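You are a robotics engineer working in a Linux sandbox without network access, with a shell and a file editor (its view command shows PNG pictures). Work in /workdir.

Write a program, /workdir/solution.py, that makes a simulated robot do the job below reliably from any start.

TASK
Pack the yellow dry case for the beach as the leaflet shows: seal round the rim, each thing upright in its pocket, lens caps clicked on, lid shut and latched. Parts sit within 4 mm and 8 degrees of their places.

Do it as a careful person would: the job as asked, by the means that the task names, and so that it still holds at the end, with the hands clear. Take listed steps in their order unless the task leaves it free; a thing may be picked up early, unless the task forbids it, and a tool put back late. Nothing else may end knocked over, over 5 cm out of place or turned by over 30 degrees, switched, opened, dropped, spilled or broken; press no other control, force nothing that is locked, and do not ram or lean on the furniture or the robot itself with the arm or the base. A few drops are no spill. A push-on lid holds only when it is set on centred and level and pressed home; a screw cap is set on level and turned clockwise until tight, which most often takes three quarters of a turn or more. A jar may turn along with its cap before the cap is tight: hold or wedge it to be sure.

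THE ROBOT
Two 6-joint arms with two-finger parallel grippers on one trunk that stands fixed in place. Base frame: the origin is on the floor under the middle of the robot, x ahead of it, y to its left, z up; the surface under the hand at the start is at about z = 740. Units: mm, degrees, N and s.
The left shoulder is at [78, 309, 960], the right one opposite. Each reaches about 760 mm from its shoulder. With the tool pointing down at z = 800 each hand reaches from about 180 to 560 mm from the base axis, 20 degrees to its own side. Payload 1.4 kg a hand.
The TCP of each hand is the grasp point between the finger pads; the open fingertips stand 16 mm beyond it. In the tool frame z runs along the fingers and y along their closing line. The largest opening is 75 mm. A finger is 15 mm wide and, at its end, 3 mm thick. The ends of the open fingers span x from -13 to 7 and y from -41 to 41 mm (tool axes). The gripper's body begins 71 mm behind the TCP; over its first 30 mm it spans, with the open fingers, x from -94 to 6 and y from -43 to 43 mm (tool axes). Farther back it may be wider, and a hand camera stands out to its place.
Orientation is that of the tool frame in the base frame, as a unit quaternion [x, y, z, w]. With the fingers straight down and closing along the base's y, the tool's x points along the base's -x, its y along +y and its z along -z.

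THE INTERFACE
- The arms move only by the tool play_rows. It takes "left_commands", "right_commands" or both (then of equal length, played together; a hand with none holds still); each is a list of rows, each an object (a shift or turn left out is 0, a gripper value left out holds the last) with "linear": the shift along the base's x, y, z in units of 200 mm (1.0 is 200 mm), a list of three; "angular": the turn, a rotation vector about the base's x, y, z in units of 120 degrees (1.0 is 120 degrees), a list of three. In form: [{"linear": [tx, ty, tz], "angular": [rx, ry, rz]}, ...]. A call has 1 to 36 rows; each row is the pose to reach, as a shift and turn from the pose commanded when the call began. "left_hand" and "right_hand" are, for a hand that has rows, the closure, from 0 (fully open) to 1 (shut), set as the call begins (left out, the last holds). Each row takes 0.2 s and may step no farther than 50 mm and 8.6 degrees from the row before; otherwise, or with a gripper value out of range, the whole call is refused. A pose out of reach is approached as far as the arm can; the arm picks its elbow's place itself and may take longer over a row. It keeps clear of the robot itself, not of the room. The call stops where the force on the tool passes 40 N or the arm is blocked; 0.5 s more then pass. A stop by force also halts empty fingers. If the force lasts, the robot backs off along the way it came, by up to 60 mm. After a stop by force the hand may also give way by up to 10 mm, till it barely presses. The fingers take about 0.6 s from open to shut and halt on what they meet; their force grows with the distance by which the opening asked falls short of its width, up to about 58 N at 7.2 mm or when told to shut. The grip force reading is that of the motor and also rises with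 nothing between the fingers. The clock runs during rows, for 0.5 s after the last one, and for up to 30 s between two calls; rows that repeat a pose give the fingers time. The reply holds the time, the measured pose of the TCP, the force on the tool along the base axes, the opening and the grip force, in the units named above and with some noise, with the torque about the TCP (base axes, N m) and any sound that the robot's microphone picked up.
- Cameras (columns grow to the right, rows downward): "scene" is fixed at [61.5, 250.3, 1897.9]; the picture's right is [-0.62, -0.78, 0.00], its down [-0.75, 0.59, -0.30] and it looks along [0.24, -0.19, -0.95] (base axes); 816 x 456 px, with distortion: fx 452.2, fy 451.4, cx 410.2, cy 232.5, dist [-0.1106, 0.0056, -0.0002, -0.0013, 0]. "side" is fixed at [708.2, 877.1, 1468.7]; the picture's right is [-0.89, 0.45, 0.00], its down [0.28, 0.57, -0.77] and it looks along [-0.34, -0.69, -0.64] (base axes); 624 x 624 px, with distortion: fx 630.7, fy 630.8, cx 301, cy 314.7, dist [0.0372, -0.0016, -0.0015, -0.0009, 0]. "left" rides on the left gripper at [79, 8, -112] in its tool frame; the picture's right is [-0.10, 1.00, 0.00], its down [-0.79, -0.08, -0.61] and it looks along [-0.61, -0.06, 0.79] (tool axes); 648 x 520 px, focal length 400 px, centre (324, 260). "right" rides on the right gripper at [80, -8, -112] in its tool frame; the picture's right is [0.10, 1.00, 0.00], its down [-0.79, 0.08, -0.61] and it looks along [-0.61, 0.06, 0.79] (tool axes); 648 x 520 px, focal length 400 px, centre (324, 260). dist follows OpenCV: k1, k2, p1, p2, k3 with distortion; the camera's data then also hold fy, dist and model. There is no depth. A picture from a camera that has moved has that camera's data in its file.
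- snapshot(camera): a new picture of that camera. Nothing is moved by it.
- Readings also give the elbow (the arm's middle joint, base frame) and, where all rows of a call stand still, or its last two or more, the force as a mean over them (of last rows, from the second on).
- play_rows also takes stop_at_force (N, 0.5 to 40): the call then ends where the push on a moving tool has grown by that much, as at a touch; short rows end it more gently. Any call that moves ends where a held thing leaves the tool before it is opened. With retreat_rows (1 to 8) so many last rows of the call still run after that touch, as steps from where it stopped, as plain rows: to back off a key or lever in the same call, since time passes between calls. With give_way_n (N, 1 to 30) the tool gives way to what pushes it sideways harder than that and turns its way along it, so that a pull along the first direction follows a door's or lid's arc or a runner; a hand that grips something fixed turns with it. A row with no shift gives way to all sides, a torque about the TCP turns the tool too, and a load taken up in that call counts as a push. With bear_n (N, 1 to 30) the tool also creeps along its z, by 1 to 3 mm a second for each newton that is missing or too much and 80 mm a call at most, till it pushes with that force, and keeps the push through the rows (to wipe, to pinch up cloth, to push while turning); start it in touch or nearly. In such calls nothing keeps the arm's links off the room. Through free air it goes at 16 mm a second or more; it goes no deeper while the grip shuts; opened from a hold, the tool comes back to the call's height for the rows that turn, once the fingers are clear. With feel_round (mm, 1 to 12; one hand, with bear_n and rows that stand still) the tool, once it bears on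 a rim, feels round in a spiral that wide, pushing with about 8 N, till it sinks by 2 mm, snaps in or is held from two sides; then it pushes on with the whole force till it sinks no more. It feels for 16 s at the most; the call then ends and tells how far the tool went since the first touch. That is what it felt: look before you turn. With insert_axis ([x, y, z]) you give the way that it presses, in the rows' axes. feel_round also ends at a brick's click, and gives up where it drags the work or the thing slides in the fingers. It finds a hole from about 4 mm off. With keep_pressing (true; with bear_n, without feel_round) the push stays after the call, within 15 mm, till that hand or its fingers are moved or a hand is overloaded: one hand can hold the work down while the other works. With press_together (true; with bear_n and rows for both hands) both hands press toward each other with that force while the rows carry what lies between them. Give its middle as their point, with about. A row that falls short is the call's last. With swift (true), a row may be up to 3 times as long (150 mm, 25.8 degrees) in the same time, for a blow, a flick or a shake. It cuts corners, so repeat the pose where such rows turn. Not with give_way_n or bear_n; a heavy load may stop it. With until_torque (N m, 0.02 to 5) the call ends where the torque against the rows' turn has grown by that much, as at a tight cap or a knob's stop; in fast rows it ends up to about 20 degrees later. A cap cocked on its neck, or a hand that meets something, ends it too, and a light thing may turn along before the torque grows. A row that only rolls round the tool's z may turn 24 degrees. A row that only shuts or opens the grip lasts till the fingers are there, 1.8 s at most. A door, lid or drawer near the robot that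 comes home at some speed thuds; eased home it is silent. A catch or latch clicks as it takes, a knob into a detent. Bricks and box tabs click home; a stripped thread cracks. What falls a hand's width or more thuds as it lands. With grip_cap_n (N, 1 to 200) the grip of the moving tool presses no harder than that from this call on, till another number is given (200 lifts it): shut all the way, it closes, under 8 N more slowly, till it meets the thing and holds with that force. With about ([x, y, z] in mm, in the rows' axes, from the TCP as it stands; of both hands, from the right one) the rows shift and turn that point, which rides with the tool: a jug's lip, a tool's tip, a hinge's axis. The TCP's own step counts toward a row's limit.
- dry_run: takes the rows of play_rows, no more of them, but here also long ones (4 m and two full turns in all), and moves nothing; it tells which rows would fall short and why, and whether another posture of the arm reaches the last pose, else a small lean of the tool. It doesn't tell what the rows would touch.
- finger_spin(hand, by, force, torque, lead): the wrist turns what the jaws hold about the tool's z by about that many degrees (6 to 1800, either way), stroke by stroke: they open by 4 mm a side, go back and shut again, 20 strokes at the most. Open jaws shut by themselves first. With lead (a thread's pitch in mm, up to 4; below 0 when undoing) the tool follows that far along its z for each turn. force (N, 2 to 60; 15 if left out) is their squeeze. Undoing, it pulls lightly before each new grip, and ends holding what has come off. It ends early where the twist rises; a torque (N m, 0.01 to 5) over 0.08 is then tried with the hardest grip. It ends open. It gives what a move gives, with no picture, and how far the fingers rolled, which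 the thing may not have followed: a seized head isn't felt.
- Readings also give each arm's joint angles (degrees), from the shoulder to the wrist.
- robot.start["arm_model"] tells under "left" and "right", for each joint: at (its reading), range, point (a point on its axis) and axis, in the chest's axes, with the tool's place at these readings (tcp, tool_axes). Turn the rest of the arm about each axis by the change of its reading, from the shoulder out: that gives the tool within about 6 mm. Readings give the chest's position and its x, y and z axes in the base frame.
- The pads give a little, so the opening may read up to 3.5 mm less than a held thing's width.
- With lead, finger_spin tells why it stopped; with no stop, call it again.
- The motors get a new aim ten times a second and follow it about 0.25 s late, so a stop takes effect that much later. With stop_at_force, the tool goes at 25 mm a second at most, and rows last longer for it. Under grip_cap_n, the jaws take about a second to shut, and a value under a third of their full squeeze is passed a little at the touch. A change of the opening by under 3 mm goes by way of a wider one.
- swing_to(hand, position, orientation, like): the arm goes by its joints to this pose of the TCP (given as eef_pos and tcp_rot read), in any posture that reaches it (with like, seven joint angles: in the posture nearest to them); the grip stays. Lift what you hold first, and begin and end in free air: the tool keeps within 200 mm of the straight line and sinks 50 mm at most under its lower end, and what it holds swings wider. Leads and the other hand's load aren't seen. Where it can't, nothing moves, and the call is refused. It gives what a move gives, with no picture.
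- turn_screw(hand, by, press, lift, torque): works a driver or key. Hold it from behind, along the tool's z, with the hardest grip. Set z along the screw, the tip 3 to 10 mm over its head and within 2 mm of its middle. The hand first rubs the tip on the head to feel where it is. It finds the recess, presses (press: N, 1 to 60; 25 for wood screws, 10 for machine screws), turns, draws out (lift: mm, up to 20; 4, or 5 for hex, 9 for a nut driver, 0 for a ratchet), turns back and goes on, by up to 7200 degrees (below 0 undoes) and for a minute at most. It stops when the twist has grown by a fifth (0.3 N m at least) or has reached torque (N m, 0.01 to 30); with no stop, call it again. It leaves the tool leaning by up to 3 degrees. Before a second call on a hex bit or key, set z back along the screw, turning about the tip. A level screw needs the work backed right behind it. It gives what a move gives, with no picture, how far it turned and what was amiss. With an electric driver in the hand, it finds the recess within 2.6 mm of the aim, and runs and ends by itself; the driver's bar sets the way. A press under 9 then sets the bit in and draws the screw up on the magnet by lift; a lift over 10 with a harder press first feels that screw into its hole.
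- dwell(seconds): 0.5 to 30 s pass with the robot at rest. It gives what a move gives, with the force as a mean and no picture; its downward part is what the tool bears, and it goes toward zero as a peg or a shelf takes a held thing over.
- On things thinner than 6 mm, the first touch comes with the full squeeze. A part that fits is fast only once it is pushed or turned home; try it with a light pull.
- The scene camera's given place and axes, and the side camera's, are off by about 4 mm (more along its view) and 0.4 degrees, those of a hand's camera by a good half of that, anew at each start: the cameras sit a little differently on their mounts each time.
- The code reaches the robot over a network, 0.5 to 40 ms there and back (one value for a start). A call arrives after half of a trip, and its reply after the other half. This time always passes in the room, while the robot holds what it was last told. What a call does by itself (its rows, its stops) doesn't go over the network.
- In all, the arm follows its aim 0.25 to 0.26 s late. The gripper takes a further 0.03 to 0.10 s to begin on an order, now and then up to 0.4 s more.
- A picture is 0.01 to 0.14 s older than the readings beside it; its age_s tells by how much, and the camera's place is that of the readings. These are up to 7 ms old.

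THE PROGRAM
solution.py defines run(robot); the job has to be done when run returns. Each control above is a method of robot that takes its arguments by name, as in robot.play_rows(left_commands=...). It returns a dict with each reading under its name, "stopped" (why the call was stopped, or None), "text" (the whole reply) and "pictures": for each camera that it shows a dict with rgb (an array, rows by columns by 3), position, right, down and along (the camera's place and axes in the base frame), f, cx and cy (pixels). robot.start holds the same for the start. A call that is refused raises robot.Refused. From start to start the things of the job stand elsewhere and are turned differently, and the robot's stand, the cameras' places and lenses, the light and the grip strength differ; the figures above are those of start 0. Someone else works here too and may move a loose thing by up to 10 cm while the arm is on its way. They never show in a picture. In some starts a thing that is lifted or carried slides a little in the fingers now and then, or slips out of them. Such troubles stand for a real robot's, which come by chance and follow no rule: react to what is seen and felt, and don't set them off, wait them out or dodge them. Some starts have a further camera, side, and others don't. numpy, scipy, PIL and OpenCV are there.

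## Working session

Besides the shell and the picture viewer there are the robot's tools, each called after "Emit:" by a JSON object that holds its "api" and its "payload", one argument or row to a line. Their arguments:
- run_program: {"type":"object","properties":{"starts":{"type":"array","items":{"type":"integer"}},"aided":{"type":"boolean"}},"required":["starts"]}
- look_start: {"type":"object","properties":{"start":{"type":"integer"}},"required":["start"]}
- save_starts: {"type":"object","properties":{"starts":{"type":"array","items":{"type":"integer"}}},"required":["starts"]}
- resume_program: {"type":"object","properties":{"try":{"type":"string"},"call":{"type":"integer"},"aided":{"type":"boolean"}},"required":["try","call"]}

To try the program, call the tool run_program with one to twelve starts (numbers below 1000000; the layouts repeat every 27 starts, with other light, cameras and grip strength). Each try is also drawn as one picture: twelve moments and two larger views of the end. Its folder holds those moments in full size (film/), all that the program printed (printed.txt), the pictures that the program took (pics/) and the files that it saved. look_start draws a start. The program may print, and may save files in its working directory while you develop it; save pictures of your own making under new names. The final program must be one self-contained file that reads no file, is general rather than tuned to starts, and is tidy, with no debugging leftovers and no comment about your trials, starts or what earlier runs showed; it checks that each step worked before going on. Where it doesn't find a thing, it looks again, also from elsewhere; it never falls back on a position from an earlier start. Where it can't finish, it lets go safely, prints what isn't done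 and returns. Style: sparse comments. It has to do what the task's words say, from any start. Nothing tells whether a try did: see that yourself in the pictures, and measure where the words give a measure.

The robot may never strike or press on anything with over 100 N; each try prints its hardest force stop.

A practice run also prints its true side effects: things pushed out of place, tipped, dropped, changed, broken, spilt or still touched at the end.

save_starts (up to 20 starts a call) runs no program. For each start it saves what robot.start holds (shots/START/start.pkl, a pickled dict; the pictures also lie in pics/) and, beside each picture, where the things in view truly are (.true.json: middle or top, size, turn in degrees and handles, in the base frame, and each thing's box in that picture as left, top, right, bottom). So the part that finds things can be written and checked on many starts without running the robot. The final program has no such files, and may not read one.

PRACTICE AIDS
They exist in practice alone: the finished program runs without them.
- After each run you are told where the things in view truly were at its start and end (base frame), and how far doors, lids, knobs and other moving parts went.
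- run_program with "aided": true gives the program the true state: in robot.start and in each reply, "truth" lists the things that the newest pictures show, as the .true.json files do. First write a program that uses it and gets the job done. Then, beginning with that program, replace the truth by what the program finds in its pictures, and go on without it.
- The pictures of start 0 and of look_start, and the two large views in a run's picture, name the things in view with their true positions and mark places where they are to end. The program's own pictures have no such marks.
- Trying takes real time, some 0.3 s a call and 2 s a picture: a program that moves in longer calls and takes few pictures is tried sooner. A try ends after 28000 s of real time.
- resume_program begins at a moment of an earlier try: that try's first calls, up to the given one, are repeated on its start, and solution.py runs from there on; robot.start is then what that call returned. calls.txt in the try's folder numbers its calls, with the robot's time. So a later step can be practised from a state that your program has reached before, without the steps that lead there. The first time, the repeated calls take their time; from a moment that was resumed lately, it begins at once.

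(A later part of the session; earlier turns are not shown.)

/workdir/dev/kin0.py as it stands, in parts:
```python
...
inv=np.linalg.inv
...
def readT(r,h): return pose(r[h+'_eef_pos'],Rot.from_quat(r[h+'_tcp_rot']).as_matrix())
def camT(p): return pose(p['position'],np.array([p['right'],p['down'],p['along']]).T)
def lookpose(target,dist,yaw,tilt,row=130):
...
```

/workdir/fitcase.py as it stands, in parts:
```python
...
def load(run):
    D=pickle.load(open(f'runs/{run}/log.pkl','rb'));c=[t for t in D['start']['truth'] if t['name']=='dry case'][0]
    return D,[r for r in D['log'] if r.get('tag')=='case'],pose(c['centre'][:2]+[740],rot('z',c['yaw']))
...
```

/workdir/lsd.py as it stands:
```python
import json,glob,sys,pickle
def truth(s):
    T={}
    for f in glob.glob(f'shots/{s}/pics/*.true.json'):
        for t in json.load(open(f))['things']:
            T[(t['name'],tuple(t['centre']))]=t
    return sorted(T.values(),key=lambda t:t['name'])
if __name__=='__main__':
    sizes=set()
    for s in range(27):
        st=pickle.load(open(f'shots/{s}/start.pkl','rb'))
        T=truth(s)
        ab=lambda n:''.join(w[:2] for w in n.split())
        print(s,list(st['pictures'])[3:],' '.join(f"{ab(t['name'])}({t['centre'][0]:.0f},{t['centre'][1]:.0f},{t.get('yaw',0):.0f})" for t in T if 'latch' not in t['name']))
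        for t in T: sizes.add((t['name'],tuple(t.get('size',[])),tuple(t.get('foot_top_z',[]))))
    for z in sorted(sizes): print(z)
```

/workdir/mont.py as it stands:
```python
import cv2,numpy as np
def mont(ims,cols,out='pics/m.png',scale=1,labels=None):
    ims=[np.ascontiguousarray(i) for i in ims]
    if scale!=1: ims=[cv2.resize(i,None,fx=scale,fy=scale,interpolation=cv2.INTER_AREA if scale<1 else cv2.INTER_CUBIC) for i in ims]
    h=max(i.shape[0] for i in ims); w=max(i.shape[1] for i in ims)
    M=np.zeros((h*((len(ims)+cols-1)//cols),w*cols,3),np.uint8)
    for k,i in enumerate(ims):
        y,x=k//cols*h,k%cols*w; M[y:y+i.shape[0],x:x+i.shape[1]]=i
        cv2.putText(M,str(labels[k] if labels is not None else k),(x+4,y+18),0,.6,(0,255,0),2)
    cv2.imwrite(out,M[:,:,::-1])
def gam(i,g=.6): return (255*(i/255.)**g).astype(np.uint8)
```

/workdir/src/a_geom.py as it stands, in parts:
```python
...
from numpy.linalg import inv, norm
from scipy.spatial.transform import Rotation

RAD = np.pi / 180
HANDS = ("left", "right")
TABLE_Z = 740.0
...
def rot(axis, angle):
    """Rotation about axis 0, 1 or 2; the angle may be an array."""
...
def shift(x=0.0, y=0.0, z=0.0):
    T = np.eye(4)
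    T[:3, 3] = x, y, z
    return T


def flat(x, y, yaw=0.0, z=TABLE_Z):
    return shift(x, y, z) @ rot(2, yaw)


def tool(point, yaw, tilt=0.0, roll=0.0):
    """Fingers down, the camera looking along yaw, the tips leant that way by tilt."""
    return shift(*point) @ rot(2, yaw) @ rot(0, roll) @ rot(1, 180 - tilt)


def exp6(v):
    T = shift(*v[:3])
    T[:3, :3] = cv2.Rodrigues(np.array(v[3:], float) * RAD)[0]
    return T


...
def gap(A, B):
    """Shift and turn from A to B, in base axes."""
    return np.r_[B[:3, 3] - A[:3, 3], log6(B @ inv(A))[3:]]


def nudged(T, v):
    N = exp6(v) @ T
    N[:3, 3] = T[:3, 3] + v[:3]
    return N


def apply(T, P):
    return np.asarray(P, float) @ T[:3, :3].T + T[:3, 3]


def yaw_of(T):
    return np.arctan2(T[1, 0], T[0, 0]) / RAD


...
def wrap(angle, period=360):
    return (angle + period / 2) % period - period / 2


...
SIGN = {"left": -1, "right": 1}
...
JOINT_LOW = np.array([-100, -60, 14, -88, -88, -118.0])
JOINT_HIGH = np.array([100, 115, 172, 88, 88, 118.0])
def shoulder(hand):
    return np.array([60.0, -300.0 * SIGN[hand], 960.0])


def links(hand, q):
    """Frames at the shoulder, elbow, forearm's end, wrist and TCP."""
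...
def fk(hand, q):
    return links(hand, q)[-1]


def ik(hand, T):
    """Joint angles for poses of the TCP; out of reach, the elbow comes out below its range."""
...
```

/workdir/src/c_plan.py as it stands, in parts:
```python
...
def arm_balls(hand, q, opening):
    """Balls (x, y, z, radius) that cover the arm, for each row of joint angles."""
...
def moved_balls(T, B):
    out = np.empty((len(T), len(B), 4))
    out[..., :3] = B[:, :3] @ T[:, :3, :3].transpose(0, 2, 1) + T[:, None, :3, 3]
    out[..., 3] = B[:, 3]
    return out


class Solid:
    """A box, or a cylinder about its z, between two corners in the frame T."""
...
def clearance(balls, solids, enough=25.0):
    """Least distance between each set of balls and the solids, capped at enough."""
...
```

```bash
cd /workdir && cat > src/b_shapes.py <<'E'


# ---------------------------------------------------------------- the things

# Colours are red, green and blue as fractions of the table's grey.
GREY, FOAM, BLACK = (1, 1, 1), (0.62, 0.63, 0.65), (0.2, 0.19, 0.19)
YELLOW, TEAL, BLUE = (1.38, 0.9, 0.14), (0.22, 0.74, 0.76), (0.55, 0.9, 1.25)
WHITE, WOOD, PAPER = (1.55, 1.52, 1.46), (1.17, 0.87, 0.55), (1.38, 1.36, 1.22)
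POCKET_DARK, POCKET_FLOOR = (0.25, 0.27, 0.3), (0.45, 0.65, 0.78)


def block(a, b, z0, z1, r=0.0, at=(0, 0)):
    """Corner points of a box with half sides a and b, its edges rounded by r."""
    fan = np.array([d for d in itertools.product((0, 1), repeat=3) if any(d)]
                   + list(itertools.permutations((0, 0.414, 1)))) if r else np.ones((1, 3))
    corner = np.array([a, b, (z1 - z0) / 2]) - r + r * fan / norm(fan, axis=1)[:, None]
    return np.vstack([corner * s for s in itertools.product((-1, 1), repeat=3)]) + [*at, (z0 + z1) / 2]


def rings(*profile, at=(0, 0)):
    a = np.arange(60) * 6 * RAD
    return np.vstack([np.c_[at[0] + r * np.cos(a), at[1] + r * np.sin(a), z + 0 * a] for r, z in profile])


UP, FRONT = (0, 0, 1), (0, -1, 0)


class Shape:
    """Convex parts (points, colour, the side they are seen from) in painting order."""

    def __init__(self, size, parts, turn=180):
        self.size = np.array(size, float)
        self.parts = [(p[0], np.array(p[1], float), p[2] if len(p) > 2 else None) for p in parts]
        self.turn = turn
        self.is_round = turn == 0
        self.height = self.size[2]


def lens_shape(r, height, colour, band):
    barrel, neck = height - 7, r - 4.5
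    return Shape((2 * r, 2 * r, height), [
        (rings((r - 0.5, 0), (r - 0.5, barrel - 22)), band),
        (rings((r - 0.5, barrel - 16), (r - 0.5, barrel - 1.5), (r - 2, barrel)), colour),
        (rings((neck, barrel), (neck, height)), BLACK)], 0)


def cap_shape(r, ring, colour):
    return Shape((2 * r, 2 * r, 13), [
        (rings((r - 0.2, 0), (r - 0.2, 11.5), (r - 1.4, 12.7)), BLACK),
        (rings((ring[1], 12.8)), colour, UP), (rings((ring[0], 12.8)), BLACK, UP)], 0)


SEAL_BARS = ([(3, 88, (x, 0)) for x in (-133, 133)] + [(131, 3, (0, y)) for y in (-90, 90)]
             + [(11, 8, (x, 0)) for x in (-146, 146)])

SHAPES = {
    "seal": Shape((314, 186, 12), [(block(a, b, 0, 12, 1.2, at), TEAL) for a, b, at in SEAL_BARS]),
    "wide lens": lens_shape(27.5, 54, (1.0, 0.88, 0.8), (0.58, 0.54, 0.5)),
    "macro lens": lens_shape(23.5, 62, (0.27, 0.26, 0.25), (0.27, 0.26, 0.25)),
    "large cap": cap_shape(27.5, (19.5, 22.5), WHITE),
    "small cap": cap_shape(23.5, (15.5, 18.5), BLUE),
    "power bank": Shape((94, 21, 58), [(block(47, 10.5, 0, 58, 3), (1.25, 0.47, 0.2))]),
    "phone": Shape((132, 9, 66), [(block(66, 4.5, 0, 66, 3), (0.5, 0.72, 0.8)),
                                  (block(63, 0, 3, 63, at=(0, -4.5)), (0.2, 0.16, 0.12), FRONT)], 360),
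    "battery": Shape((18, 36, 52), [(block(9, 18, 0, 44, 1.5), (0.55, 0.56, 0.58)),
                                    (block(9, 18, 42, 52, 1.5), BLUE)]),
    "canister": Shape((24, 24, 47), [(rings((11.6, 0), (11.6, 46)), (1.2, 1.16, 1.08)),
                                     (rings((12, 45), (11.3, 46.5)), WHITE)], 0),
    "card reader": Shape((13, 26, 46), [(block(6.5, 13, 0, 46, 2.5), (1.1, 0.3, 0.28))]),
    "card": Shape((24, 2.2, 32), [(block(12, 1.1, 0, 32, 0.5), (0.3, 0.38, 0.66)),
                                  (block(10, 0, 9, 29.5, at=(0, -1.1)), (1.2, 1.17, 1.1), FRONT)], 360),
}

LIP, LIP_OUTER, BODY = (125, 82), (129, 86), (137, 94)
LIP_Z, FOAM_Z, LEDGE_Z, FLOOR_Z = 45.0, 29.8, 29.0, 6.0
HINGE, LID_OPEN = (0, 101, 48), 122
LATCH_X, LATCH_Y, LATCH_Z, LATCH_OPEN = 68, -100.5, 22, 65
STAND_Z, STAND_FLOOR_Z = 18, 6
STAND_SLOTS = [("phone", 0, 25), ("card", -40, -25), ("card", 40, -25)]

# In the leaflet's order: what goes where in the case, and the height of its foot.
PLACES = [("wide lens", -84, 39, FLOOR_Z), ("macro lens", -84, -41, FLOOR_Z),
          ("large cap", -84, 39, FLOOR_Z + 47), ("small cap", -84, -41, FLOOR_Z + 55),
          ("power bank", 16, 11, FLOOR_Z), ("phone", 38, 55, FLOOR_Z),
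          ("battery", -27, -44, FLOOR_Z), ("battery", 2, -44, FLOOR_Z), ("battery", 31, -44, FLOOR_Z),
          ("canister", 98, 11, FLOOR_Z), ("card reader", 62, -44, FLOOR_Z),
          ("card", 98, -24, 16.0), ("card", 98, -56, 16.0)]
POCKETS = [place for place in PLACES if "cap" not in place[0]]


def lid_frame(angle):
    return shift(*HINGE) @ rot(0, -angle) @ inv(shift(*HINGE))


def latch_frame(side, angle):
    return shift(side * LATCH_X, LATCH_Y, LATCH_Z) @ rot(0, angle)


CASE = Shape((274, 188, LIP_Z), [
    *[(apply(lid_frame(LID_OPEN), block(a, b, 41, 47, at=at)), YELLOW) for a, b, at in SEAL_BARS[:4]],
    *[(apply(latch_frame(side, LATCH_OPEN), block(15, 2, 0, 50)), BLACK) for side in (-1, 1)],
    (block(*BODY, 0, LEDGE_Z), YELLOW), (block(*LIP_OUTER, LEDGE_Z, LIP_Z), YELLOW),
    (block(LIP[0] - 2, LIP[1] - 2, 38, 38), (0.48, 0.5, 0.54))], 360)
STAND = Shape((160, 90, STAND_Z), [
    (block(80, 45, 0, STAND_Z, 2), WOOD), (block(66, 4.5, STAND_Z, 70, at=(0, 25)), (0.35, 0.4, 0.4)),
    (block(66, 4.5, 70, 72, at=(0, 25)), (0.5, 0.72, 0.8))], 360)
LEAFLET_LEAN = rot(0, -20)
LEAFLET = Shape((420, 200, 0), [
    (apply(LEAFLET_LEAN, block(210, 0, 0, 285)), PAPER),
    *[(apply(LEAFLET_LEAN, block(a, 0, z - 24, z + 24, at=(x, 0))), (0.8, 0.74, 0.64))
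      for x in (-153, -51, 51, 153) for a, z in ((40, 40), (40 if x > -100 else 18, 120), (18, 205))]], 360)
E
cat > src/d_vision.py <<'E'


# ---------------------------------------------------------------- seeing

def nominal_mount(hand):
    s = SIGN[hand]
    T = shift(79.7, -7.8 * s, -111.9)
    axes = [[0.0974 * s, -0.787, -0.6092], [0.9952, 0.077 * s, 0.0597 * s], [0, -0.6121, 0.7908]]
    T[:3, :3] = Rotation.from_matrix(axes).as_matrix()
    return T


def camera_pose(picture):
    T = shift(*picture["position"])
    T[:3, :3] = Rotation.from_matrix(np.array([picture[k] for k in ("right", "down", "along")]).T).as_matrix()
    return T


TONES = np.array([[1 / 3, 1 / 3, 1 / 3], [1.6, -1.6, 0], [0, -1.6, 1.6]], np.float32)


def finger_planes(opening, grow):
    pieces = []
    for side in (-1, 1):
        for pair in zip(FINGER, FINGER[1:]):
            points = [(x, side * (opening / 2 + y), z) for z, edge, t in pair for x in (edge, 6) for y in (0, t)]
            pieces.append(ConvexHull(points).equations - [0, 0, 0, grow])
    return pieces + [ConvexHull(block(52, 26 + opening / 2, -75, -52, at=(-44, 0))).equations,
                     ConvexHull(block(52, 45, -120, -62, at=(-44, 0))).equations]


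def solid_planes(solid, grow=2.0):
    a = np.arange(0, 360, 30 if solid.is_round else 90) * RAD
    normals = np.vstack([np.c_[np.cos(a), np.sin(a), 0 * a], [(0, 0, 1), (0, 0, -1)]])
    reach = norm(normals * solid.half, axis=1) + grow
    return np.c_[normals, -reach] @ inv(solid.T)


def hidden(points, eye, bodies):
    """Which points lie behind one of the convex bodies, each given by its planes."""
    out = np.zeros(len(points), bool)
    for planes in bodies:
        rate = planes[:, :3] @ (points - eye).T
        t = -(planes @ np.r_[eye, 1])[:, None] / np.where(abs(rate) < 1e-9, 1e-9, rate)
        out |= np.where(rate < -1e-9, t, 0).max(0) < np.where(rate < -1e-9, 1, np.minimum(t, 1)).min(0)
    return out


class View:
    """A picture, balanced on the table's grey, with the camera's pose as best known."""

    def __init__(self, picture, T, mount=None, opening=0.0):
        self.picture, self.T, self.mount = picture, T, mount
        rgb = picture["rgb"].astype(np.float32)
        self.size = np.array(rgb.shape[1::-1])
        self.fingers = [] if mount is None else [planes @ mount for planes in finger_planes(opening, 1.5)]
        self.image = rgb / self.grey(rgb, opening)
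        self.tones = self.image @ TONES.T - np.float32([1, 0, 0])
        self.slopes = {}

    def grey(self, rgb, opening):
        if self.mount is None:
            x, y = np.mgrid[330:800:12, -400:650:12].reshape(2, -1)
            seed = pixels = self.sample(rgb, self.project(np.c_[x, y, TABLE_Z + 0 * x]))
        else:
            spots = [(6, s * (opening / 2 + 4), z) for s in (-1, 1) for z in range(-45, -15)]
            seed = self.sample(rgb, self.project(apply(self.T @ inv(self.mount), spots)))
            pixels = rgb[:260:4, ::4].reshape(-1, 3)
        grey = np.median(seed, 0) + 1
        for width in (0.12, 0.07, 0.05):
            tint = np.log((pixels + 1) / grey)
            off = abs(tint - tint.mean(1)[:, None]).max(1)
            neutral = pixels[off <= max(width, np.percentile(off, 10))]
            level = neutral.sum(1)
            grey = np.median(neutral[level >= np.percentile(level, 35)], 0) + 1
        return grey

    @staticmethod
    def sample(image, uv, method=cv2.INTER_LINEAR):
        grid = uv.astype(np.float32).reshape(len(uv), -1, 2)
        out = cv2.remap(image, grid, None, method, borderMode=cv2.BORDER_REPLICATE)
        return out.reshape(uv.shape[:-1] + image.shape[2:])

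    @property
    def eye(self):
        return self.T[:3, 3]

    def project(self, points):
        p = self.picture
        P = (np.asarray(points, float) - self.eye) @ self.T[:3, :3]
        depth = np.maximum(P[..., 2], 5)
        x, y = P[..., 0] / depth, P[..., 1] / depth
        if "dist" in p:
            k1, k2, p1, p2, k3 = p["dist"]
            r = np.minimum(x * x + y * y, 2.5)
            d = 1 + r * (k1 + r * (k2 + r * k3))
            x, y = x * d + 2 * p1 * x * y + p2 * (r + 2 * x * x), y * d + p1 * (r + 2 * y * y) + 2 * p2 * x * y
        return np.stack([x * p["f"] + p["cx"], y * p.get("fy", p["f"]) + p["cy"]], -1) - 0.5

    def sees(self, points, solids=()):
        uv = self.project(points)
        seen = ((uv > 4) & (uv < self.size - 5)).all(1)
        back = inv(self.T)
        bodies = [planes @ back for planes in self.fingers] + [solid_planes(s) for s in solids]
        seen[seen] = ~hidden(points[seen], self.eye, bodies)
        return seen

    def slope(self, blur):
        if blur not in self.slopes:
            soft = cv2.GaussianBlur(self.tones, (0, 0), blur)
            self.slopes[blur] = [cv2.Sobel(soft, -1, *order, scale=0.31 * blur) for order in ((1, 0), (0, 1))]
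        return self.slopes[blur]


def facing_parts(shape, T, eye):
    local_eye = apply(inv(T), eye)
    return [(apply(T, points), colour) for points, colour, side in shape.parts
            if side is None or (local_eye - points[0]) @ side > 0]


def search(view, shape, centre, radius, yaws, grain, rest=None, z=TABLE_Z, solids=(), ground=GREY):
    """Matches the painted shape against the picture, laid flat; gives (score, pose), best first."""
    rest = np.eye(4) if rest is None else rest
    level = z + 0.8 * max(apply(rest, block(*shape.size[:2] / 2, 0, shape.height))[:, 2])
    eye = view.eye

    def laid(points):
        return (eye[:2] + (points - eye)[:, :2] * ((eye[2] - level) / (eye[2] - points[:, 2:])) - centre) / grain

    drawings = [[(laid(points), colour) for points, colour in facing_parts(shape, flat(*centre, yaw, z) @ rest, eye)]
                for yaw in yaws]
    every = np.vstack([points for drawing in drawings for points, _ in drawing])
    low, high = np.floor(every.min(0)).astype(int) - 5, np.ceil(every.max(0)).astype(int) + 6
    if (high - low).max() > 400:
        return []
    n = int(radius / grain) + 1
    x, y = np.meshgrid(np.arange(low[0] - n, high[0] + n), np.arange(low[1] - n, high[1] + n))
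    grid = np.dstack([x * grain + centre[0], y * grain + centre[1], level + 0 * x])
    sparse = grid[::2, ::2]
    seen = view.sees(sparse.reshape(-1, 3), solids).reshape(sparse.shape[:2]).astype(np.float32)
    seen = cv2.resize(seen, x.shape[::-1], interpolation=cv2.INTER_NEAREST)
    base = TONES @ ground - [1, 0, 0]
    picture = (view.sample(view.tones, view.project(grid)) - base.astype(np.float32)) * seen[..., None]
    picture = cv2.GaussianBlur(picture, (0, 0), 0.7)
    power, light = (picture ** 2).sum(2), picture[..., 0].copy()

    def match(a, b):
        return cv2.matchTemplate(a, b, cv2.TM_CCORR)

    scores = []
    for drawing in drawings:
        canvas = np.zeros((*(3 * (high - low))[::-1], 4), np.float32)
        for points, colour in drawing:
            hull = cv2.convexHull(np.round(((points - low) * 3 + 1) * 8).astype(np.int32))
            cv2.fillConvexPoly(canvas, hull, [*(TONES @ (colour - ground)).tolist(), 1.0], shift=3)
        canvas = cv2.resize(canvas, tuple(high - low), interpolation=cv2.INTER_AREA)
        window = cv2.dilate((canvas[..., 3] > 0).astype(np.float32), np.ones((7, 7)))
        model = cv2.GaussianBlur(canvas[..., :3].copy(), (0, 0), 1.0)
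        model[..., 0] -= model[..., 0].sum() / window.sum() * 0.7
        model *= window[..., None]
        own = (model ** 2).sum(2)
        mean = match(light, window) / window.sum()
        shown = match(seen, own)
        common = match(picture, model) - 0.7 * mean * model[..., 0].sum()
        spread = match(power, window) - 0.91 * mean ** 2 * window.sum()
        scores.append(2 * common / (spread + 0.75 * shown + 0.25 * own.sum()))
    best, which = np.max(scores, 0), np.argmax(scores, 0)
    peaks = np.argwhere((best >= cv2.dilate(best, np.ones((7, 7)))) & (best > 0.25))
    found = [(float(best[i, j]), flat(centre[0] + (j - n) * grain, centre[1] + (i - n) * grain, yaws[which[i, j]], z)
              @ rest) for i, j in peaks]
    return sorted(found, key=lambda f: -f[0])[:6]


def yaws_for(shape, grain):
    step = np.clip(4.5 * grain / shape.size[:2].max() / RAD, 3, 20)
    return np.linspace(0, shape.turn, int(shape.turn / step) + 1, endpoint=False)


def sweep(view, shape, low, high, grain, cell, yaws=None, **options):
    """Searches a rectangle of the table, cell by cell, as perspective changes the shape's look."""
    yaws = yaws_for(shape, grain) if yaws is None else yaws
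    low, span = np.array(low, float), np.subtract(high, low)
    count = np.ceil(span / cell).astype(int)
    found = [f for index in np.ndindex(*count)
             for f in search(view, shape, low + (np.array(index) + 0.5) * span / count, (span / count).max() / 2 + grain,
                             yaws, grain, **options)]
    kept = []
    for score, T in sorted(found, key=lambda f: -f[0]):
        if (T[:2, 3] > low).all() and (T[:2, 3] < high).all() and all(norm(T[:2, 3] - K[:2, 3]) > 22 for _, K in kept):
            kept.append((score, T))
    return kept


# An edge sample is a row of: point, tangent, outward direction, change of colour going outward.

def outline(view, shape, T, ground=GREY, spacing=4.0):
    """Edge samples, in the shape's frame, along the visible borders of its painted parts."""
    hulls = []
    for points, colour in facing_parts(shape, T, view.eye):
        uv = view.project(points)
        order = cv2.convexHull(uv.astype(np.float32), returnPoints=False)[:, 0]
        step = np.roll(uv[order], -1, 0) - uv[order]
        length = norm(step, axis=1) + 1e-9
        hulls.append((points[order], uv[order], step[:, ::-1] * [1, -1] / length[:, None], length, colour))
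    rows = [np.zeros((0, 12))]
    for k, (points, uv, normal, length, colour) in enumerate(hulls):
        if len(points) < 3:
            continue
        ends = np.cumsum(length)
        along = np.arange(spacing / 2, ends[-1], max(spacing, ends[-1] / 250))
        i = np.searchsorted(ends, along)
        tangent = np.roll(points, -1, 0)[i] - points[i]
        P = points[i] + tangent * (1 - (ends[i] - along) / length[i])[:, None]
        spot = view.project(P)
        beyond, keep = np.tile(np.array(ground, float), (len(P), 1)), np.ones(len(P), bool)
        for j, (_, other, other_normal, _, other_colour) in enumerate(hulls):
            probe = spot + normal[i] * (1.5 if j < k else -1.5)
            inside = ((probe @ other_normal.T - (other * other_normal).sum(1)) < 0).all(1)
            if j < k:
                beyond[inside] = other_colour
            elif j > k:
                keep &= ~inside
        keep &= abs(beyond - colour).max(1) > 0.01
        outward = normal[i] @ view.T[:3, :2].T
        tangent /= norm(tangent, axis=1)[:, None] + 1e-9
        rows.append(np.c_[apply(inv(T), P), tangent @ T[:3, :3], outward @ T[:3, :3], beyond - colour][keep])
    return np.vstack(rows)


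def rectangle_edges(at, half, z, change, spacing=3.0, corner=1.5):
    rows = []
    for axis, side in itertools.product((0, 1), (-1, 1)):
        out, along = side * np.eye(3)[axis], np.eye(3)[1 - axis]
        span = max(half[1 - axis] - corner, 0)
        rows += [[*(np.r_[at, z] + out * half[axis] + along * t), *along, *out, *change]
                 for t in np.linspace(-span, span, int(2 * span / spacing) + 1)]
    return np.array(rows)


def circle_edges(at, r, z, change, spacing=3.0):
    return np.array([[at[0] + r * np.cos(a), at[1] + r * np.sin(a), z, -np.sin(a), np.cos(a), 0,
                      np.cos(a), np.sin(a), 0, *change] for a in np.arange(0, 2 * np.pi, spacing / r)])


def pocket_edges(name, x, y, z, change):
    shape = SHAPES[name]
    half = shape.size[:2] / 2 + (0.6 if name == "card" else 0.87)
    return circle_edges((x, y), half[0], z, change) if shape.is_round else rectangle_edges((x, y), half, z, change)


def case_edges(eye, filled, sealed):
    """Edge samples of the open case as seen from a point in its frame."""
    def crossing(E, z):
        return E[:, :2] + (eye - E[:, :3])[:, :2] * ((z - E[:, 2:3]) / (eye[2] - E[:, 2:3]))

    def over_lip(E):
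        return (abs(crossing(E, LIP_Z)) < np.subtract(LIP, 2)).all(1)

    def facing(E):
        return ((eye - E[:, :3]) * E[:, 6:9]).sum(1) / (eye[2] - E[:, 2])

    def plain(E):
        return (E[:, 7] < 0.5) & (abs(abs(E[:, 0]) - LATCH_X) > 32)

    rows = []
    for place in POCKETS:
        if place not in filled:
            name, x, y, floor = place
            E = pocket_edges(name, x, y, FOAM_Z, np.subtract(FOAM, POCKET_DARK) * [1.1, 0.95, 0.85])
            rows.append(E[over_lip(E)])
            E = pocket_edges(name, x, y, floor + 0.3, np.subtract(POCKET_DARK, POCKET_FLOOR))[::2]
            off = (crossing(E, FOAM_Z) - (x, y)) / np.maximum(SHAPES[name].size[:2] / 2 - 2, 1e-3)
            rows.append(E[over_lip(E) & (norm(off, 2 if SHAPES[name].is_round else np.inf, axis=1) < 1)])
    E = rectangle_edges((0, 0), LIP, LIP_Z, np.subtract(YELLOW, FOAM), 5, 10)
    rows.append(E[facing(E) > 0.03])
    E = rectangle_edges((0, 0), LIP, FOAM_Z, np.subtract(YELLOW, FOAM), 5, 10)
    rows.append(E[(facing(E) < -0.2) & over_lip(E)])
    E = rectangle_edges((0, 0), BODY, 0.9, np.subtract(FOAM, YELLOW), 7, 16)
    rows.append(E[(facing(E) > 0.1) & plain(E) & ((abs(E[:, 1]) > 45) | (not sealed))])
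    if sealed:
        E = rectangle_edges((0, 0), np.subtract(LIP_OUTER, 0.3), LIP_Z, np.subtract(TEAL, YELLOW), 5, 12)
        rows.append(E[facing(E) < -0.05])
    else:
        E = rectangle_edges((0, 0), BODY, LEDGE_Z - 0.6, np.subtract(GREY, YELLOW), 7, 16)
        rows.append(E[(facing(E) < -0.03) & (facing(E) > -0.45) & plain(E)])
    return np.vstack(rows)


class Sight:
    """Edge samples as one view shows them, and how they move with the pose's free terms."""

    def __init__(self, view, edges, T, pivot, basis):
        self.view = view
        P = apply(T, edges[:, :3])
        self.uv = view.project(P)
        tangent, outward = (view.project(P + 0.1 * edges[:, k:k + 3] @ T[:3, :3].T) - self.uv for k in (3, 6))
        self.tangent = tangent / (norm(tangent, axis=1)[:, None] + 1e-12)
        self.normal = self.tangent[:, ::-1] * [1, -1]
        self.normal *= np.where((self.normal * outward).sum(1) < 0, -1, 1)[:, None]
        change = edges[:, 9:] @ TONES.T
        self.contrast = norm(change, axis=1)
        self.change = (change / self.contrast[:, None]).astype(np.float32)
        self.flow = np.stack([view.project(apply(pivot @ exp6(b * 1e-3) @ inv(pivot), P)) - self.uv
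                              for b in basis], -1) * 1e3
        self.rate = (self.flow * self.normal[..., None]).sum(1)

    def support(self, trials, blur):
        """How well the picture's slopes agree with the edges, for each trial step."""
        pick = slice(None, None, len(self.uv) // 110 + 1)
        uv = self.uv[pick, None] + (self.flow[pick] @ trials.T).transpose(0, 2, 1)
        gx, gy = ((View.sample(g, uv, cv2.INTER_NEAREST) @ self.change[pick, :, None])[..., 0]
                  for g in self.view.slope(blur))
        across = gx * self.normal[pick, :1] + gy * self.normal[pick, 1:]
        return (across * abs(across) / (gx * gx + gy * gy + 0.02)).clip(-0.2).sum(0)

    def measure(self, reach):
        """Offset of the likeliest edge along each normal, and its weight."""
        k = np.arange(-reach - 1.5, reach + 1.51, 0.5)
        line = self.uv[:, None] + k[:, None] * self.normal[:, None]
        profile = sum(View.sample(self.view.tones, line + a * self.tangent[:, None], cv2.INTER_CUBIC)
                      for a in (-1.2, 0, 1.2)) / 3
        slope = ((profile[:, 4:] - profile[:, :-4]) @ self.change[..., None])[..., 0]
        before, at, after, k = slope[:, :-2], slope[:, 1:-1], slope[:, 2:], k[3:-3]
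        peak = np.maximum(at, 0) * (at > before) * (at >= after)
        best = np.arange(len(peak)), (np.sqrt(peak) * np.exp(-0.5 * (k / reach) ** 2)).argmax(1)
        fine = np.clip((before - after)[best] / ((before - 2 * at + after)[best] - 1e-6), -1, 1) / 4
        return k[best[1]] + fine, np.clip(peak[best] / (0.05 + 0.18 * self.contrast) - 0.15, 0, 1)


class Fit:
    """Fits a pose to edges in one or more views.

    Each source is (view, frame, edges); the model stands at frame @ T, and edges(view, frame @ T)
    gives its visible samples. T may shift and turn in the pivot's frame with the given spreads.
    """

    def __init__(self, sources, T, spread, pivot=None):
        self.sources, self.start, self.pivot = sources, T, T if pivot is None else pivot
        self.basis = np.diag(np.array(spread, float))
        self.T, self.quality, self.count, self.step, self.information = T, 0.0, 0, np.zeros(6), np.eye(6)
        sights = self.sights(self.step)
        if sum(len(s.uv) for s in sights) < 12:
            return
        results = [self.polish(step) for step in self.explore(sights)]
        _, self.quality, self.count, self.step, self.information = max(results, key=lambda r: r[0])
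        self.T = self.pose(self.step)

    def pose(self, step):
        return self.pivot @ exp6(step @ self.basis) @ inv(self.pivot) @ self.start

    @property
    def covariance(self):
        return self.basis @ inv(self.information) @ self.basis

    def sights(self, step):
        T = self.pose(step)
        pivot = T @ inv(self.start) @ self.pivot
        seen = [(view, edges(view, frame @ T), frame) for view, frame, edges in self.sources]
        return [Sight(view, E, frame @ T, frame @ pivot, self.basis) for view, E, frame in seen if len(E)]

    def explore(self, sights):
        """Random search from coarse to fine; gives up to three different promising steps."""
        rng = np.random.default_rng(0)
        rate = np.vstack([s.rate for s in sights])
        metric = rate.T @ rate / len(rate)
        reach = np.sqrt(np.trace(metric))
        trials = np.vstack([np.zeros(6), rng.normal(size=(4000 if reach > 8 else 1200, 6)) * 1.15])
        for blur in (6.0, 4.0, 2.5, 2.5, 1.5, 1.5):
            if blur > max(reach / 2.5, 1.5):
                continue
            score = sum(s.support(trials, blur) for s in sights) - 0.25 * (trials ** 2).sum(1)
            elite = []
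            for step in trials[np.argsort(-score)[:150]]:
                if len(elite) < 8 and all((step - e) @ metric @ (step - e) > blur ** 2 for e in elite):
                    elite.append(step)
            scatter = np.linalg.cholesky(inv(metric / (0.45 * blur) ** 2 + 2 * np.eye(6)))
            trials = np.vstack([elite, np.repeat(elite, 150, 0) + rng.normal(size=(150 * len(elite), 6)) @ scatter.T])
        return elite[:3]

    def polish(self, step):
        result = (-np.inf, 0.0, 0, step, np.eye(6))
        for reach in (6, 4, 3):
            sights = self.sights(step)
            if not sights:
                break
            rate = np.vstack([s.rate for s in sights])
            offset, weight = np.hstack([s.measure(reach) for s in sights])
            move = np.zeros(6)
            for scale in (0.6, 0.45, 0.3, 0.3):
                w = 0.7 * weight / (1 + ((offset - rate @ move) / (scale * reach)) ** 2) ** 2
                information = rate.T @ (rate * w[:, None]) + np.eye(6)
                move = np.linalg.solve(information, rate.T @ (w * offset) - step)
            step = step + move
            agree = weight * np.exp(-0.5 * (offset - rate @ move) ** 2)
            result = (agree.sum() - 0.3 * len(agree) - 0.4 * step @ step, agree.mean(), len(agree), step, information)
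        return result


def shape_source(view, shape, solids=(), frame=None, ground=GREY):
    def edges(view, T):
        E = outline(view, shape, T, ground)
        return E[view.sees(apply(T, E[:, :3]), solids)]
    return view, np.eye(4) if frame is None else frame, edges


def case_source(view, filled=(), sealed=False, solids=()):
    def edges(view, T):
        E = case_edges(apply(inv(T), view.eye), filled, sealed)
        return E[view.sees(apply(T, E[:, :3]), solids)]
    return view, np.eye(4), edges
E
sed -i 's/^from scipy.spatial.transform import Rotation/from scipy.spatial import ConvexHull\nfrom scipy.spatial.transform import Rotation/' src/a_geom.py
cat > lib.py <<'E'
import glob,pickle,time,sys,json
_src=''.join(open(f).read() for f in sorted(glob.glob('/workdir/src/*.py')))
open('/tmp/_all.py','w').write(_src)
exec(compile(_src,'/tmp/_all.py','exec'))
from mont import *
from lsd import truth
np.set_printoptions(precision=2,suppress=True,linewidth=170)
NM={'wide lens':'wide lens','macro lens':'macro lens','large lens cap':'large cap','small lens cap':'small cap','orange power bank':'power bank','spare phone':'phone','spare battery':'battery','silica gel canister':'canister','pocket card reader':'card reader','camera card':'card','case seal':'seal','dry case':'case','slotted block':'stand'}
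def tT(t): return flat(*t['centre'][:2],t['yaw'],t['foot_top_z'][0])
def shot(s): return pickle.load(open(f'/workdir/shots/{s}/start.pkl','rb'))
def drawfit(f,k=0,size=330,pad=14):
    v=f.sources[k][0];ss=[s for s in f.sights(f.step) if s.view is v]
    if not ss: return cv2.resize(gam(v.picture['rgb']),(size,size))
    s=ss[0];o,w=s.measure(3);lo,hi=s.uv.min(0)-pad,s.uv.max(0)+pad;z=size/(hi-lo).max();c=(lo+hi)/2
    A=np.array([[-z,0,size/2+z*c[0]],[0,-z,size/2+z*c[1]]]);im=cv2.warpAffine(gam(v.picture['rgb'],.65),A,(size,size),flags=cv2.INTER_CUBIC)
    for u,e,ww in zip(s.uv@A[:,:2].T+A[:,2],o,w): cv2.circle(im,tuple((u*8).round().astype(int)),6,(0,255,0) if abs(e)<.8 and ww>.3 else (255,0,0),-1,cv2.LINE_AA,3)
    return im
E
cat > t.py <<'E'
from lib import *
from collections import defaultdict
R=defaultdict(list);t0=time.time()
for s in range(27):
    st=shot(s);p=st['pictures']['scene'];v=View(p,camera_pose(p));Tr=[t for t in json.load(open(f'shots/{s}/pics/000_scene.true.json'))['things'] if t['name'] in NM]
    for n in ['case','seal','stand','wide lens','macro lens','large cap','small cap','power bank','battery','canister','card reader']:
        sh={'case':CASE,'stand':STAND}.get(n) or SHAPES[n];g,c={'case':(8,500),'seal':(5,500),'stand':(5,350)}.get(n,(2.5,240))
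        F=sweep(v,sh,(140,-600),(850,850),g,c)
        TT=[tT(t) for t in Tr if NM[t['name']]==n] if n!='stand' else [tT(t)@shift(0,-25) for t in Tr if NM[t['name']]=='phone']
        for T in TT:
            m=[f for f in F if norm(f[1][:2,3]-T[:2,3])<25]
            R[n].append((s,m[0][0] if m else 0,wrap(yaw_of(m[0][1])-yaw_of(T),sh.turn or .001) if m else 0))
        m=[f for f in F if all(norm(f[1][:2,3]-T[:2,3])>max(25,sh.size[:2].max()*.7) for T in TT)]
        if TT: R[n+' FP'].append((s,m[0][0] if m else 0,0))
print(time.time()-t0)
for n,r in sorted(R.items()):
    r=np.array(r);o=np.argsort(r[:,1]*(-1 if 'FP' in n else 1));print(n,len(r),'med %.2f'%np.median(r[:,1]),' '.join(f'{a:.0f}:{b:.2f}' for a,b,c in r[o[:5]]),'yaw',np.sort(abs(r[:,2]))[-3:].round())
E
python3 t.py
```

```text
338.728298664093
battery 81 med 0.88 20:0.33 15:0.47 6:0.48 19:0.59 0:0.73 yaw [33. 35. 43.]
battery FP 27 med 0.69 25:0.73 8:0.73 16:0.73 12:0.72 24:0.72 yaw [0. 0. 0.]
canister 27 med 0.79 6:0.00 12:0.00 11:0.37 13:0.52 19:0.64 yaw [0. 0. 0.]
canister FP 27 med 0.56 11:0.61 9:0.60 18:0.60 24:0.60 5:0.59 yaw [0. 0. 0.]
card reader 27 med 0.87 20:0.00 14:0.68 1:0.77 13:0.81 15:0.82 yaw [19. 19. 21.]
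card reader FP 27 med 0.78 23:0.81 15:0.81 12:0.81 17:0.80 14:0.80 yaw [0. 0. 0.]
case 27 med 0.74 20:0.00 26:0.57 18:0.63 6:0.64 22:0.70 yaw [  6.   6. 178.]
case FP 27 med 0.50 0:0.62 9:0.62 12:0.61 5:0.60 7:0.60 yaw [0. 0. 0.]
large cap 27 med 0.92 0:0.00 5:0.00 8:0.00 22:0.00 3:0.50 yaw [0. 0. 0.]
large cap FP 27 med 0.76 10:0.83 12:0.82 15:0.82 8:0.81 9:0.80 yaw [0. 0. 0.]
macro lens 27 med 0.76 3:0.00 5:0.00 6:0.00 13:0.00 18:0.00 yaw [0. 0. 0.]
macro lens FP 27 med 0.79 8:0.86 6:0.86 26:0.84 7:0.83 16:0.82 yaw [0. 0. 0.]
power bank 27 med 0.91 0:0.54 12:0.71 11:0.72 13:0.80 1:0.86 yaw [ 4. 17. 24.]
power bank FP 27 med 0.64 15:0.68 1:0.68 2:0.66 14:0.66 19:0.66 yaw [0. 0. 0.]
seal 27 med 0.86 0:0.00 20:0.27 23:0.34 22:0.36 11:0.43 yaw [2. 3. 3.]
seal FP 27 med 0.00 16:0.46 23:0.44 25:0.43 19:0.42 8:0.35 yaw [0. 0. 0.]
small cap 27 med 0.83 19:0.00 6:0.48 24:0.50 4:0.52 18:0.65 yaw [0. 0. 0.]
small cap FP 27 med 0.73 1:0.79 17:0.79 12:0.78 7:0.77 9:0.77 yaw [0. 0. 0.]
stand 27 med 0.86 6:0.56 0:0.62 11:0.67 14:0.68 15:0.79 yaw [4. 5. 6.]
stand FP 27 med 0.69 1:0.74 24:0.72 2:0.72 14:0.71 16:0.70 yaw [0. 0. 0.]
wide lens 27 med 0.70 11:0.00 18:0.46 19:0.51 8:0.54 25:0.54 yaw [0. 0. 0.]
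wide lens FP 27 med 0.79 12:0.91 8:0.88 10:0.87 25:0.86 16:0.86 yaw [0. 0. 0.]
```

```bash
cd /workdir && cat >> src/c_plan.py <<'E'


def arm_clearance(hand, q, opening, solids, load=None):
    """Clearance of the arm, and of the balls that it carries, from the solids and from itself."""
    q = np.atleast_2d(q)
    balls = arm_balls(hand, q, opening)
    camera, upper = balls[:, -14, None], balls[:, -5:]
    own = (norm(camera[..., :3] - upper[..., :3], axis=2) - camera[..., 3] - upper[..., 3]).min(1)
    if load is not None:
        balls = np.concatenate([moved_balls(fk(hand, q), load), balls], 1)
    column = Solid(shift(*shoulder(hand)), (-55, -55, -110), (55, 55, 45), True)
    return np.minimum.reduce([clearance(balls, solids), clearance(balls[:, :-10], [column]), own])


def arm_solids(hand, q):
    top, elbow, fore, wrist, tcp = links(hand, q)
    return [Solid(top, (-40, -40, -60), (40, 40, 300), margin=8), Solid(elbow, (-50, -40, -45), (50, 40, 295), margin=8),
            Solid(wrist, (-95, -38, -75), (30, 38, 35), margin=8), Solid(tcp, (-75, -30, -190), (-15, 30, -80), margin=8),
            Solid(tcp, (-95, -62, -110), (8, 62, -45), margin=8), Solid(tcp, (-45, -52, -45), (8, 52, 16), margin=8),
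            Solid(tcp, (-20, -25, -140), (108, 25, -100), margin=8)]


def joint_steps(hand, a, b, length, turn=7.0):
    """Joint angles from a to b, so dense that the TCP moves at most so far between two."""
    T = fk(hand, np.linspace(a, b, 9))
    steps = np.array([gap(A, B) for A, B in zip(T, T[1:])])
    n = 8.4 * max(norm(steps[:, :3], axis=1).max() / length, norm(steps[:, 3:], axis=1).max() / turn)
    return np.linspace(a, b, int(max(n, abs(b - a).max() / 10)) + 2)


def route(hand, start, goal, free):
    """Corners of a clear way in joint space, from a lazily checked road map; free(q) gives clearances."""
    ends = np.array([start, goal])
    end_room, end_place = free(ends), fk(hand, ends)[:, :3, 3]

    def clear(q):
        away = norm(fk(hand, q)[:, None, :3, 3] - end_place, axis=2)
        return free(q) >= np.minimum(14, (end_room - 2 + 0.06 * away).min(1))

    if clear(joint_steps(hand, start, goal, 10, 4)).all():
        return ends
    rng = np.random.default_rng(0)
    for count, wide in ((80, 1.0), (250, 2.0)):
        nodes = start + rng.uniform(-0.25, 1.25, (count, 1)).clip(0, 1) * (goal - start)
        change = (rng.normal(size=(count, 6)) * [6, 8, 12, 10, 6, 14] - [0, 14, 0, 0, 0, 0])
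        change *= wide * rng.uniform(0.15, 1.3, (count, 1))
        change[:, 3] -= 0.7 * (change[:, 1] + change[:, 2])
        nodes = np.clip(nodes + change, JOINT_LOW + [4, 4, 12, 4, 4, 4], JOINT_HIGH - 4)
        nodes = np.vstack([ends, nodes[clear(nodes)]])
        cost = norm((nodes[:, None] - nodes) * [2, 2, 1.5, 1, 1, 0.6], axis=2) + 5
        checked = set()
        while len(checked) < 3 * count:
            before = dijkstra(cost, indices=1, return_predecessors=True)[1]
            if before[0] < 0:
                break
            way = [0]
            while way[-1] != 1:
                way.append(before[way[-1]])
            for a, b in zip(way, way[1:]):
                if (a, b) not in checked:
                    checked.add((a, b))
                    if not clear(joint_steps(hand, nodes[a], nodes[b], 10, 4)).all():
                        cost[a, b] = cost[b, a] = 0
                        break
            else:
                return nodes[way]
    return None
E
sed -i 's/^from scipy.spatial import ConvexHull/from scipy.sparse.csgraph import dijkstra\nfrom scipy.spatial import ConvexHull/' src/a_geom.py
cat > src/e_arm.py <<'E'


# ---------------------------------------------------------------- moving

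class Setback(Exception):
    """A step did not work out."""


def sag_torques(hand, q):
    """Rough gravity torques (N m) on the three pitch joints."""
    top, elbow, fore, wrist, tcp = links(hand, q)
    masses = [(1.3, elbow[:3, 3]), (0.9, fore[:3, 3]), (0.4, apply(wrist, (-50, 0, 0))), (0.9, apply(tcp, (-44, 0, -115)))]
    out = np.array([np.cos(q[0] * RAD), np.sin(q[0] * RAD), 0])
    return np.array([sum(0.00981 * m * (p - T[:3, 3]) @ out for m, p in masses[i:])
                     for i, T in enumerate((top, elbow, fore))])


class Arm:
    """One arm. Poses going in and out are true ones; the calibrated joint errors are allowed for here."""

    def __init__(self, robot, hand, state):
        self.robot, self.hand, self.state = robot, hand, state
        self.mount = nominal_mount(hand)
        self.errors = np.array([0, 0.3, 0.3, 0, 0, 0, 0.02, 0.1, 0.2])
        self.command = self.read
        self.asked = self.opening

    @property
    def read(self):
        T = shift(*self.state[self.hand + "_eef_pos"])
        T[:3, :3] = Rotation.from_quat(self.state[self.hand + "_tcp_rot"]).as_matrix()
        return T

    @property
    def opening(self):
        return self.state[self.hand + "_grip_width"]

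    @property
    def force(self):
        return np.array(self.state[self.hand + "_wrist_force"])

    @property
    def pose(self):
        return self.true(self.read)

    def bias(self, q, errors):
        return errors[:6] + np.r_[0, errors[6:] * sag_torques(self.hand, q), 0, 0]

    def true(self, read, errors=None):
        q = ik(self.hand, read)
        return fk(self.hand, q + self.bias(q, self.errors if errors is None else errors))

    def motor_angles(self, q):
        return q - self.bias(q - self.bias(q, self.errors), self.errors)

    def aim(self, T):
        return fk(self.hand, np.clip(self.motor_angles(ik(self.hand, T)), JOINT_LOW + 0.5, JOINT_HIGH - 0.5))

    def slack(self, T):
        q = ik(self.hand, T)
        usual = self.errors[:6] + np.r_[0, self.errors[6:] * [10, 5.7, 0.4], 0, 0]
        return np.minimum(slack(q - usual), (q[..., 2] - JOINT_LOW[2]) * 0.4)

    def play(self, aims, opening=None, **options):
        """Runs through commanded poses; gives why the robot stopped, if it did."""
        if opening is not None:
            self.asked = float(np.clip(opening, 0, 75))
            options[self.hand + "_hand"] = 1 - self.asked / 75
        for first in range(0, len(aims), 36):
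            part = aims[first:first + 36]
            steps = [gap(self.command, T) for T in part]
            rows = [{"linear": (s[:3] / 200).tolist(), "angular": (s[3:] / 120).tolist()} for s in steps]
            reply = self.robot.play_rows(**{self.hand + "_commands": rows}, **options)
            self.state.update(reply)
            self.command = part[-1]
            if reply["stopped"]:
                self.command = self.read
                return reply["stopped"]
        return None

    def line(self, aim, pace, hold=1):
        step = gap(self.command, aim)
        n = int(max(norm(step[:3]) / pace, norm(step[3:]) / min(pace, 6))) + 1
        return [nudged(self.command, step * k / n) for k in range(1, n + 1)] + [aim] * hold

    def move(self, T, pace=15, opening=None, hold=1, **options):
        """Straight to a pose, at so many mm a row."""
        return self.play(self.line(self.aim(T), pace, hold), opening, **options)

    def grip(self, opening, rows=4, **options):
        return self.play([self.command] * rows, opening, **options)

    def travel(self, T, solids, opening=None, load=None, pace=40):
        width = self.opening if opening is None else max(opening, self.opening)
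        way = route(self.hand, ik(self.hand, self.true(self.command)), ik(self.hand, T),
                    lambda q: arm_clearance(self.hand, q, width, solids, load))
        if way is None:
            raise Setback("no clear way for the %s arm" % self.hand)
        aims = [fk(self.hand, self.motor_angles(q)) for a, b in zip(way, way[1:])
                for q in [*joint_steps(self.hand, a, b, pace)[1:], b]]
        stopped = self.play(aims, opening)
        if stopped:
            raise Setback("the %s arm was stopped on its way: %s" % (self.hand, stopped))

    def look(self):
        picture = self.robot.snapshot(camera=self.hand)["pictures"][self.hand]
        return self.view_of(picture)

    def view_of(self, picture):
        read = camera_pose(picture) @ inv(nominal_mount(self.hand))
        read[:3, 3] = self.read[:3, 3]
        view = View(picture, self.true(read) @ self.mount, self.mount, self.opening)
        view.read = read
        return view
E
cat > dev/rec.py <<'E'


import pickle as _pk, time as _tm, traceback as _tb
class Rec:
    """records calls"""
    def __init__(s,robot):
        s._r=robot; s.start=robot.start; s.Refused=robot.Refused; s.log=[]; s.n=0
    def __getattr__(s,name):
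        def f(**k):
            s.n+=1
            try: r=getattr(s._r,name)(**k)
            except s.Refused as e: s.log.append(dict(n=s.n,call=name,args=k,refused=str(e))); raise
            s.log.append(dict(n=s.n,call=name,args=k,reply={a:(b if a!='pictures' else {c:{x:y for x,y in p.items() if x!='rgb'} for c,p in b.items()}) for a,b in r.items()}))
            return r
        return f
    def note(s,tag,**k): s.log.append(dict(n=s.n,tag=tag,**k))
def run(robot):
    global REC
    REC=Rec(robot); t=_tm.process_time()
    try: main(REC)
    except Exception: _tb.print_exc(limit=-4,file=__import__('sys').stdout)
    finally: _pk.dump(dict(start=robot.start,log=REC.log,cpu=_tm.process_time()-t),open('log.pkl','wb'))
E
cat >> lib.py <<'E'
def loadrun(name):
    d=sorted(glob.glob(f'/workdir/runs/{name}*'))[-1];D=pickle.load(open(d+'/log.pkl','rb'));D['dir']=d;D['calls']={e['n']:e for e in D['log'] if 'call' in e}
    return D
def getpic(D,n):
    c,p=list(D['calls'][n]['reply']['pictures'].items())[0]
    return dict(p,rgb=cv2.imread(f"{D['dir']}/pics/{n+D.get('off',0):03d}_{c}.png")[:,:,::-1].copy())
E
cat > dev/e2.py <<'E'
def main(robot):
    state=dict(robot.start);A={h:Arm(robot,h,state) for h in HANDS}
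    A['left'].errors=np.array([.9,.42,1.18,-1.03,-.96,-1.17,0,0,0]);A['right'].errors=np.array([-.78,.59,.68,.08,.05,4.71,0,0,0])
    a=A['right'];l=A['left'];C=flat(398,46,-91.3)
    out=open('o.txt','w')
    def rep(tag,a,st=None):
        ex=[x for x in state['text'].split('\n') if not x.startswith(('left_','right_','chest','t:')) and 'joints allow' not in x]
        print(tag,'cmd-read',gap(a.read,a.command)[:3].round(1),'case',apply(inv(C),a.pose[:3,3]).round(1),'F',a.force,round(state['t'],1),ex,file=out,flush=True)
    a.travel(C@tool((60,-15,110),90),[],0);rep('go',a)
    a.move(C@tool((70,-15,70),90));rep('dn',a)
    a.grip(0,5);rep('wait',a)
    for d in [(0.4,0,0)]*4+[(-.4,0,0)]*5+[(0,.4,0)]*4+[(0,-.4,0)]*4:
        p=a.read;a.play([shift(*d)@a.command]*2);print(d,gap(p,a.read)[:3].round(1),end=';',file=out)
    T=C@tool((72,-15,70),90);aim=a.aim(T)
    for i in range(4): a.play([nudged(a.command,gap(a.read,aim))]*2);print('settle',gap(a.read,aim).round(2),file=out)
    a.move(C@tool((72,-15,35),90),pace=3,stop_at_force=6);rep('touch',a)
    a.grip(0,3);rep('hold',a)
    for i in range(4): a.play([shift(z=-1.5)@a.command]*3);rep('press',a)
    a.play(a.line(shift(z=30)@a.command,10));rep('up',a)
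    a.move(C@tool((72,-15,48),90));rep('near',a)
    a.play([a.command]*8,bear_n=8);rep('bear',a)
    a.grip(0,3);rep('hold',a)
    a.play(a.line(shift(z=30)@a.command,10));rep('up',a)
    a.command=a.read
    a.move(C@tool((70,-15,100),90));a.move(C@tool((0,-115,100),90));a.move(C@tool((0,-115,30),90));rep('front',a)
    a.move(C@tool((0,-115,100),90));
    a.move(C@tool((0,-74,100),90));a.move(C@tool((0,-70,51),90));rep('inside',a)
    a.move(C@tool((0,-86,51),90),pace=2,stop_at_force=25);rep('pull case',a)
    a.play(a.line(shift(8,0,0)@a.command,10));a.play(a.line(shift(0,0,60)@a.command,10));rep('up',a)
    a.move(tool((360,-237,860),0));a.move(tool((362,-237,768),0));a.move(tool((385,-237,768),0),pace=2,stop_at_force=20);rep('push stand',a)
    a.move(tool((360,-237,770),0));a.move(tool((360,-237,900),0));
    a.travel(tool((300,-300,1000),0,20),[])
    L=C@lid_frame(122)
    l.travel(C@tool((-260,130,190),0,45),[],0);l.look()
    l.travel(C@tool((-60,60,250),60,50),[],0);l.look()
    def at(ang,z,y=-80): return apply(C@lid_frame(ang),(-90,y,z))
    l.travel(tool(at(122,60,-150),-10,45),[]);l.move(tool(at(122,88,-150),-10,35));l.move(tool(at(122,88,-95),-10,30),pace=4,stop_at_force=8);rep('behind',l)
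    robot.snapshot(camera='side')
    for ang in (112,102,92,82,72,62):
        l.move(tool(at(ang,88,-90),-10,30),pace=4,stop_at_force=15);rep('lid',l)
        r=robot.snapshot(camera='side');print([t.get('now') for t in r['truth'] if 'lid' in t['name']],file=out)
E
cat src/*.py dev/rec.py dev/e2.py > solution.py
```

```text
(no output)
```

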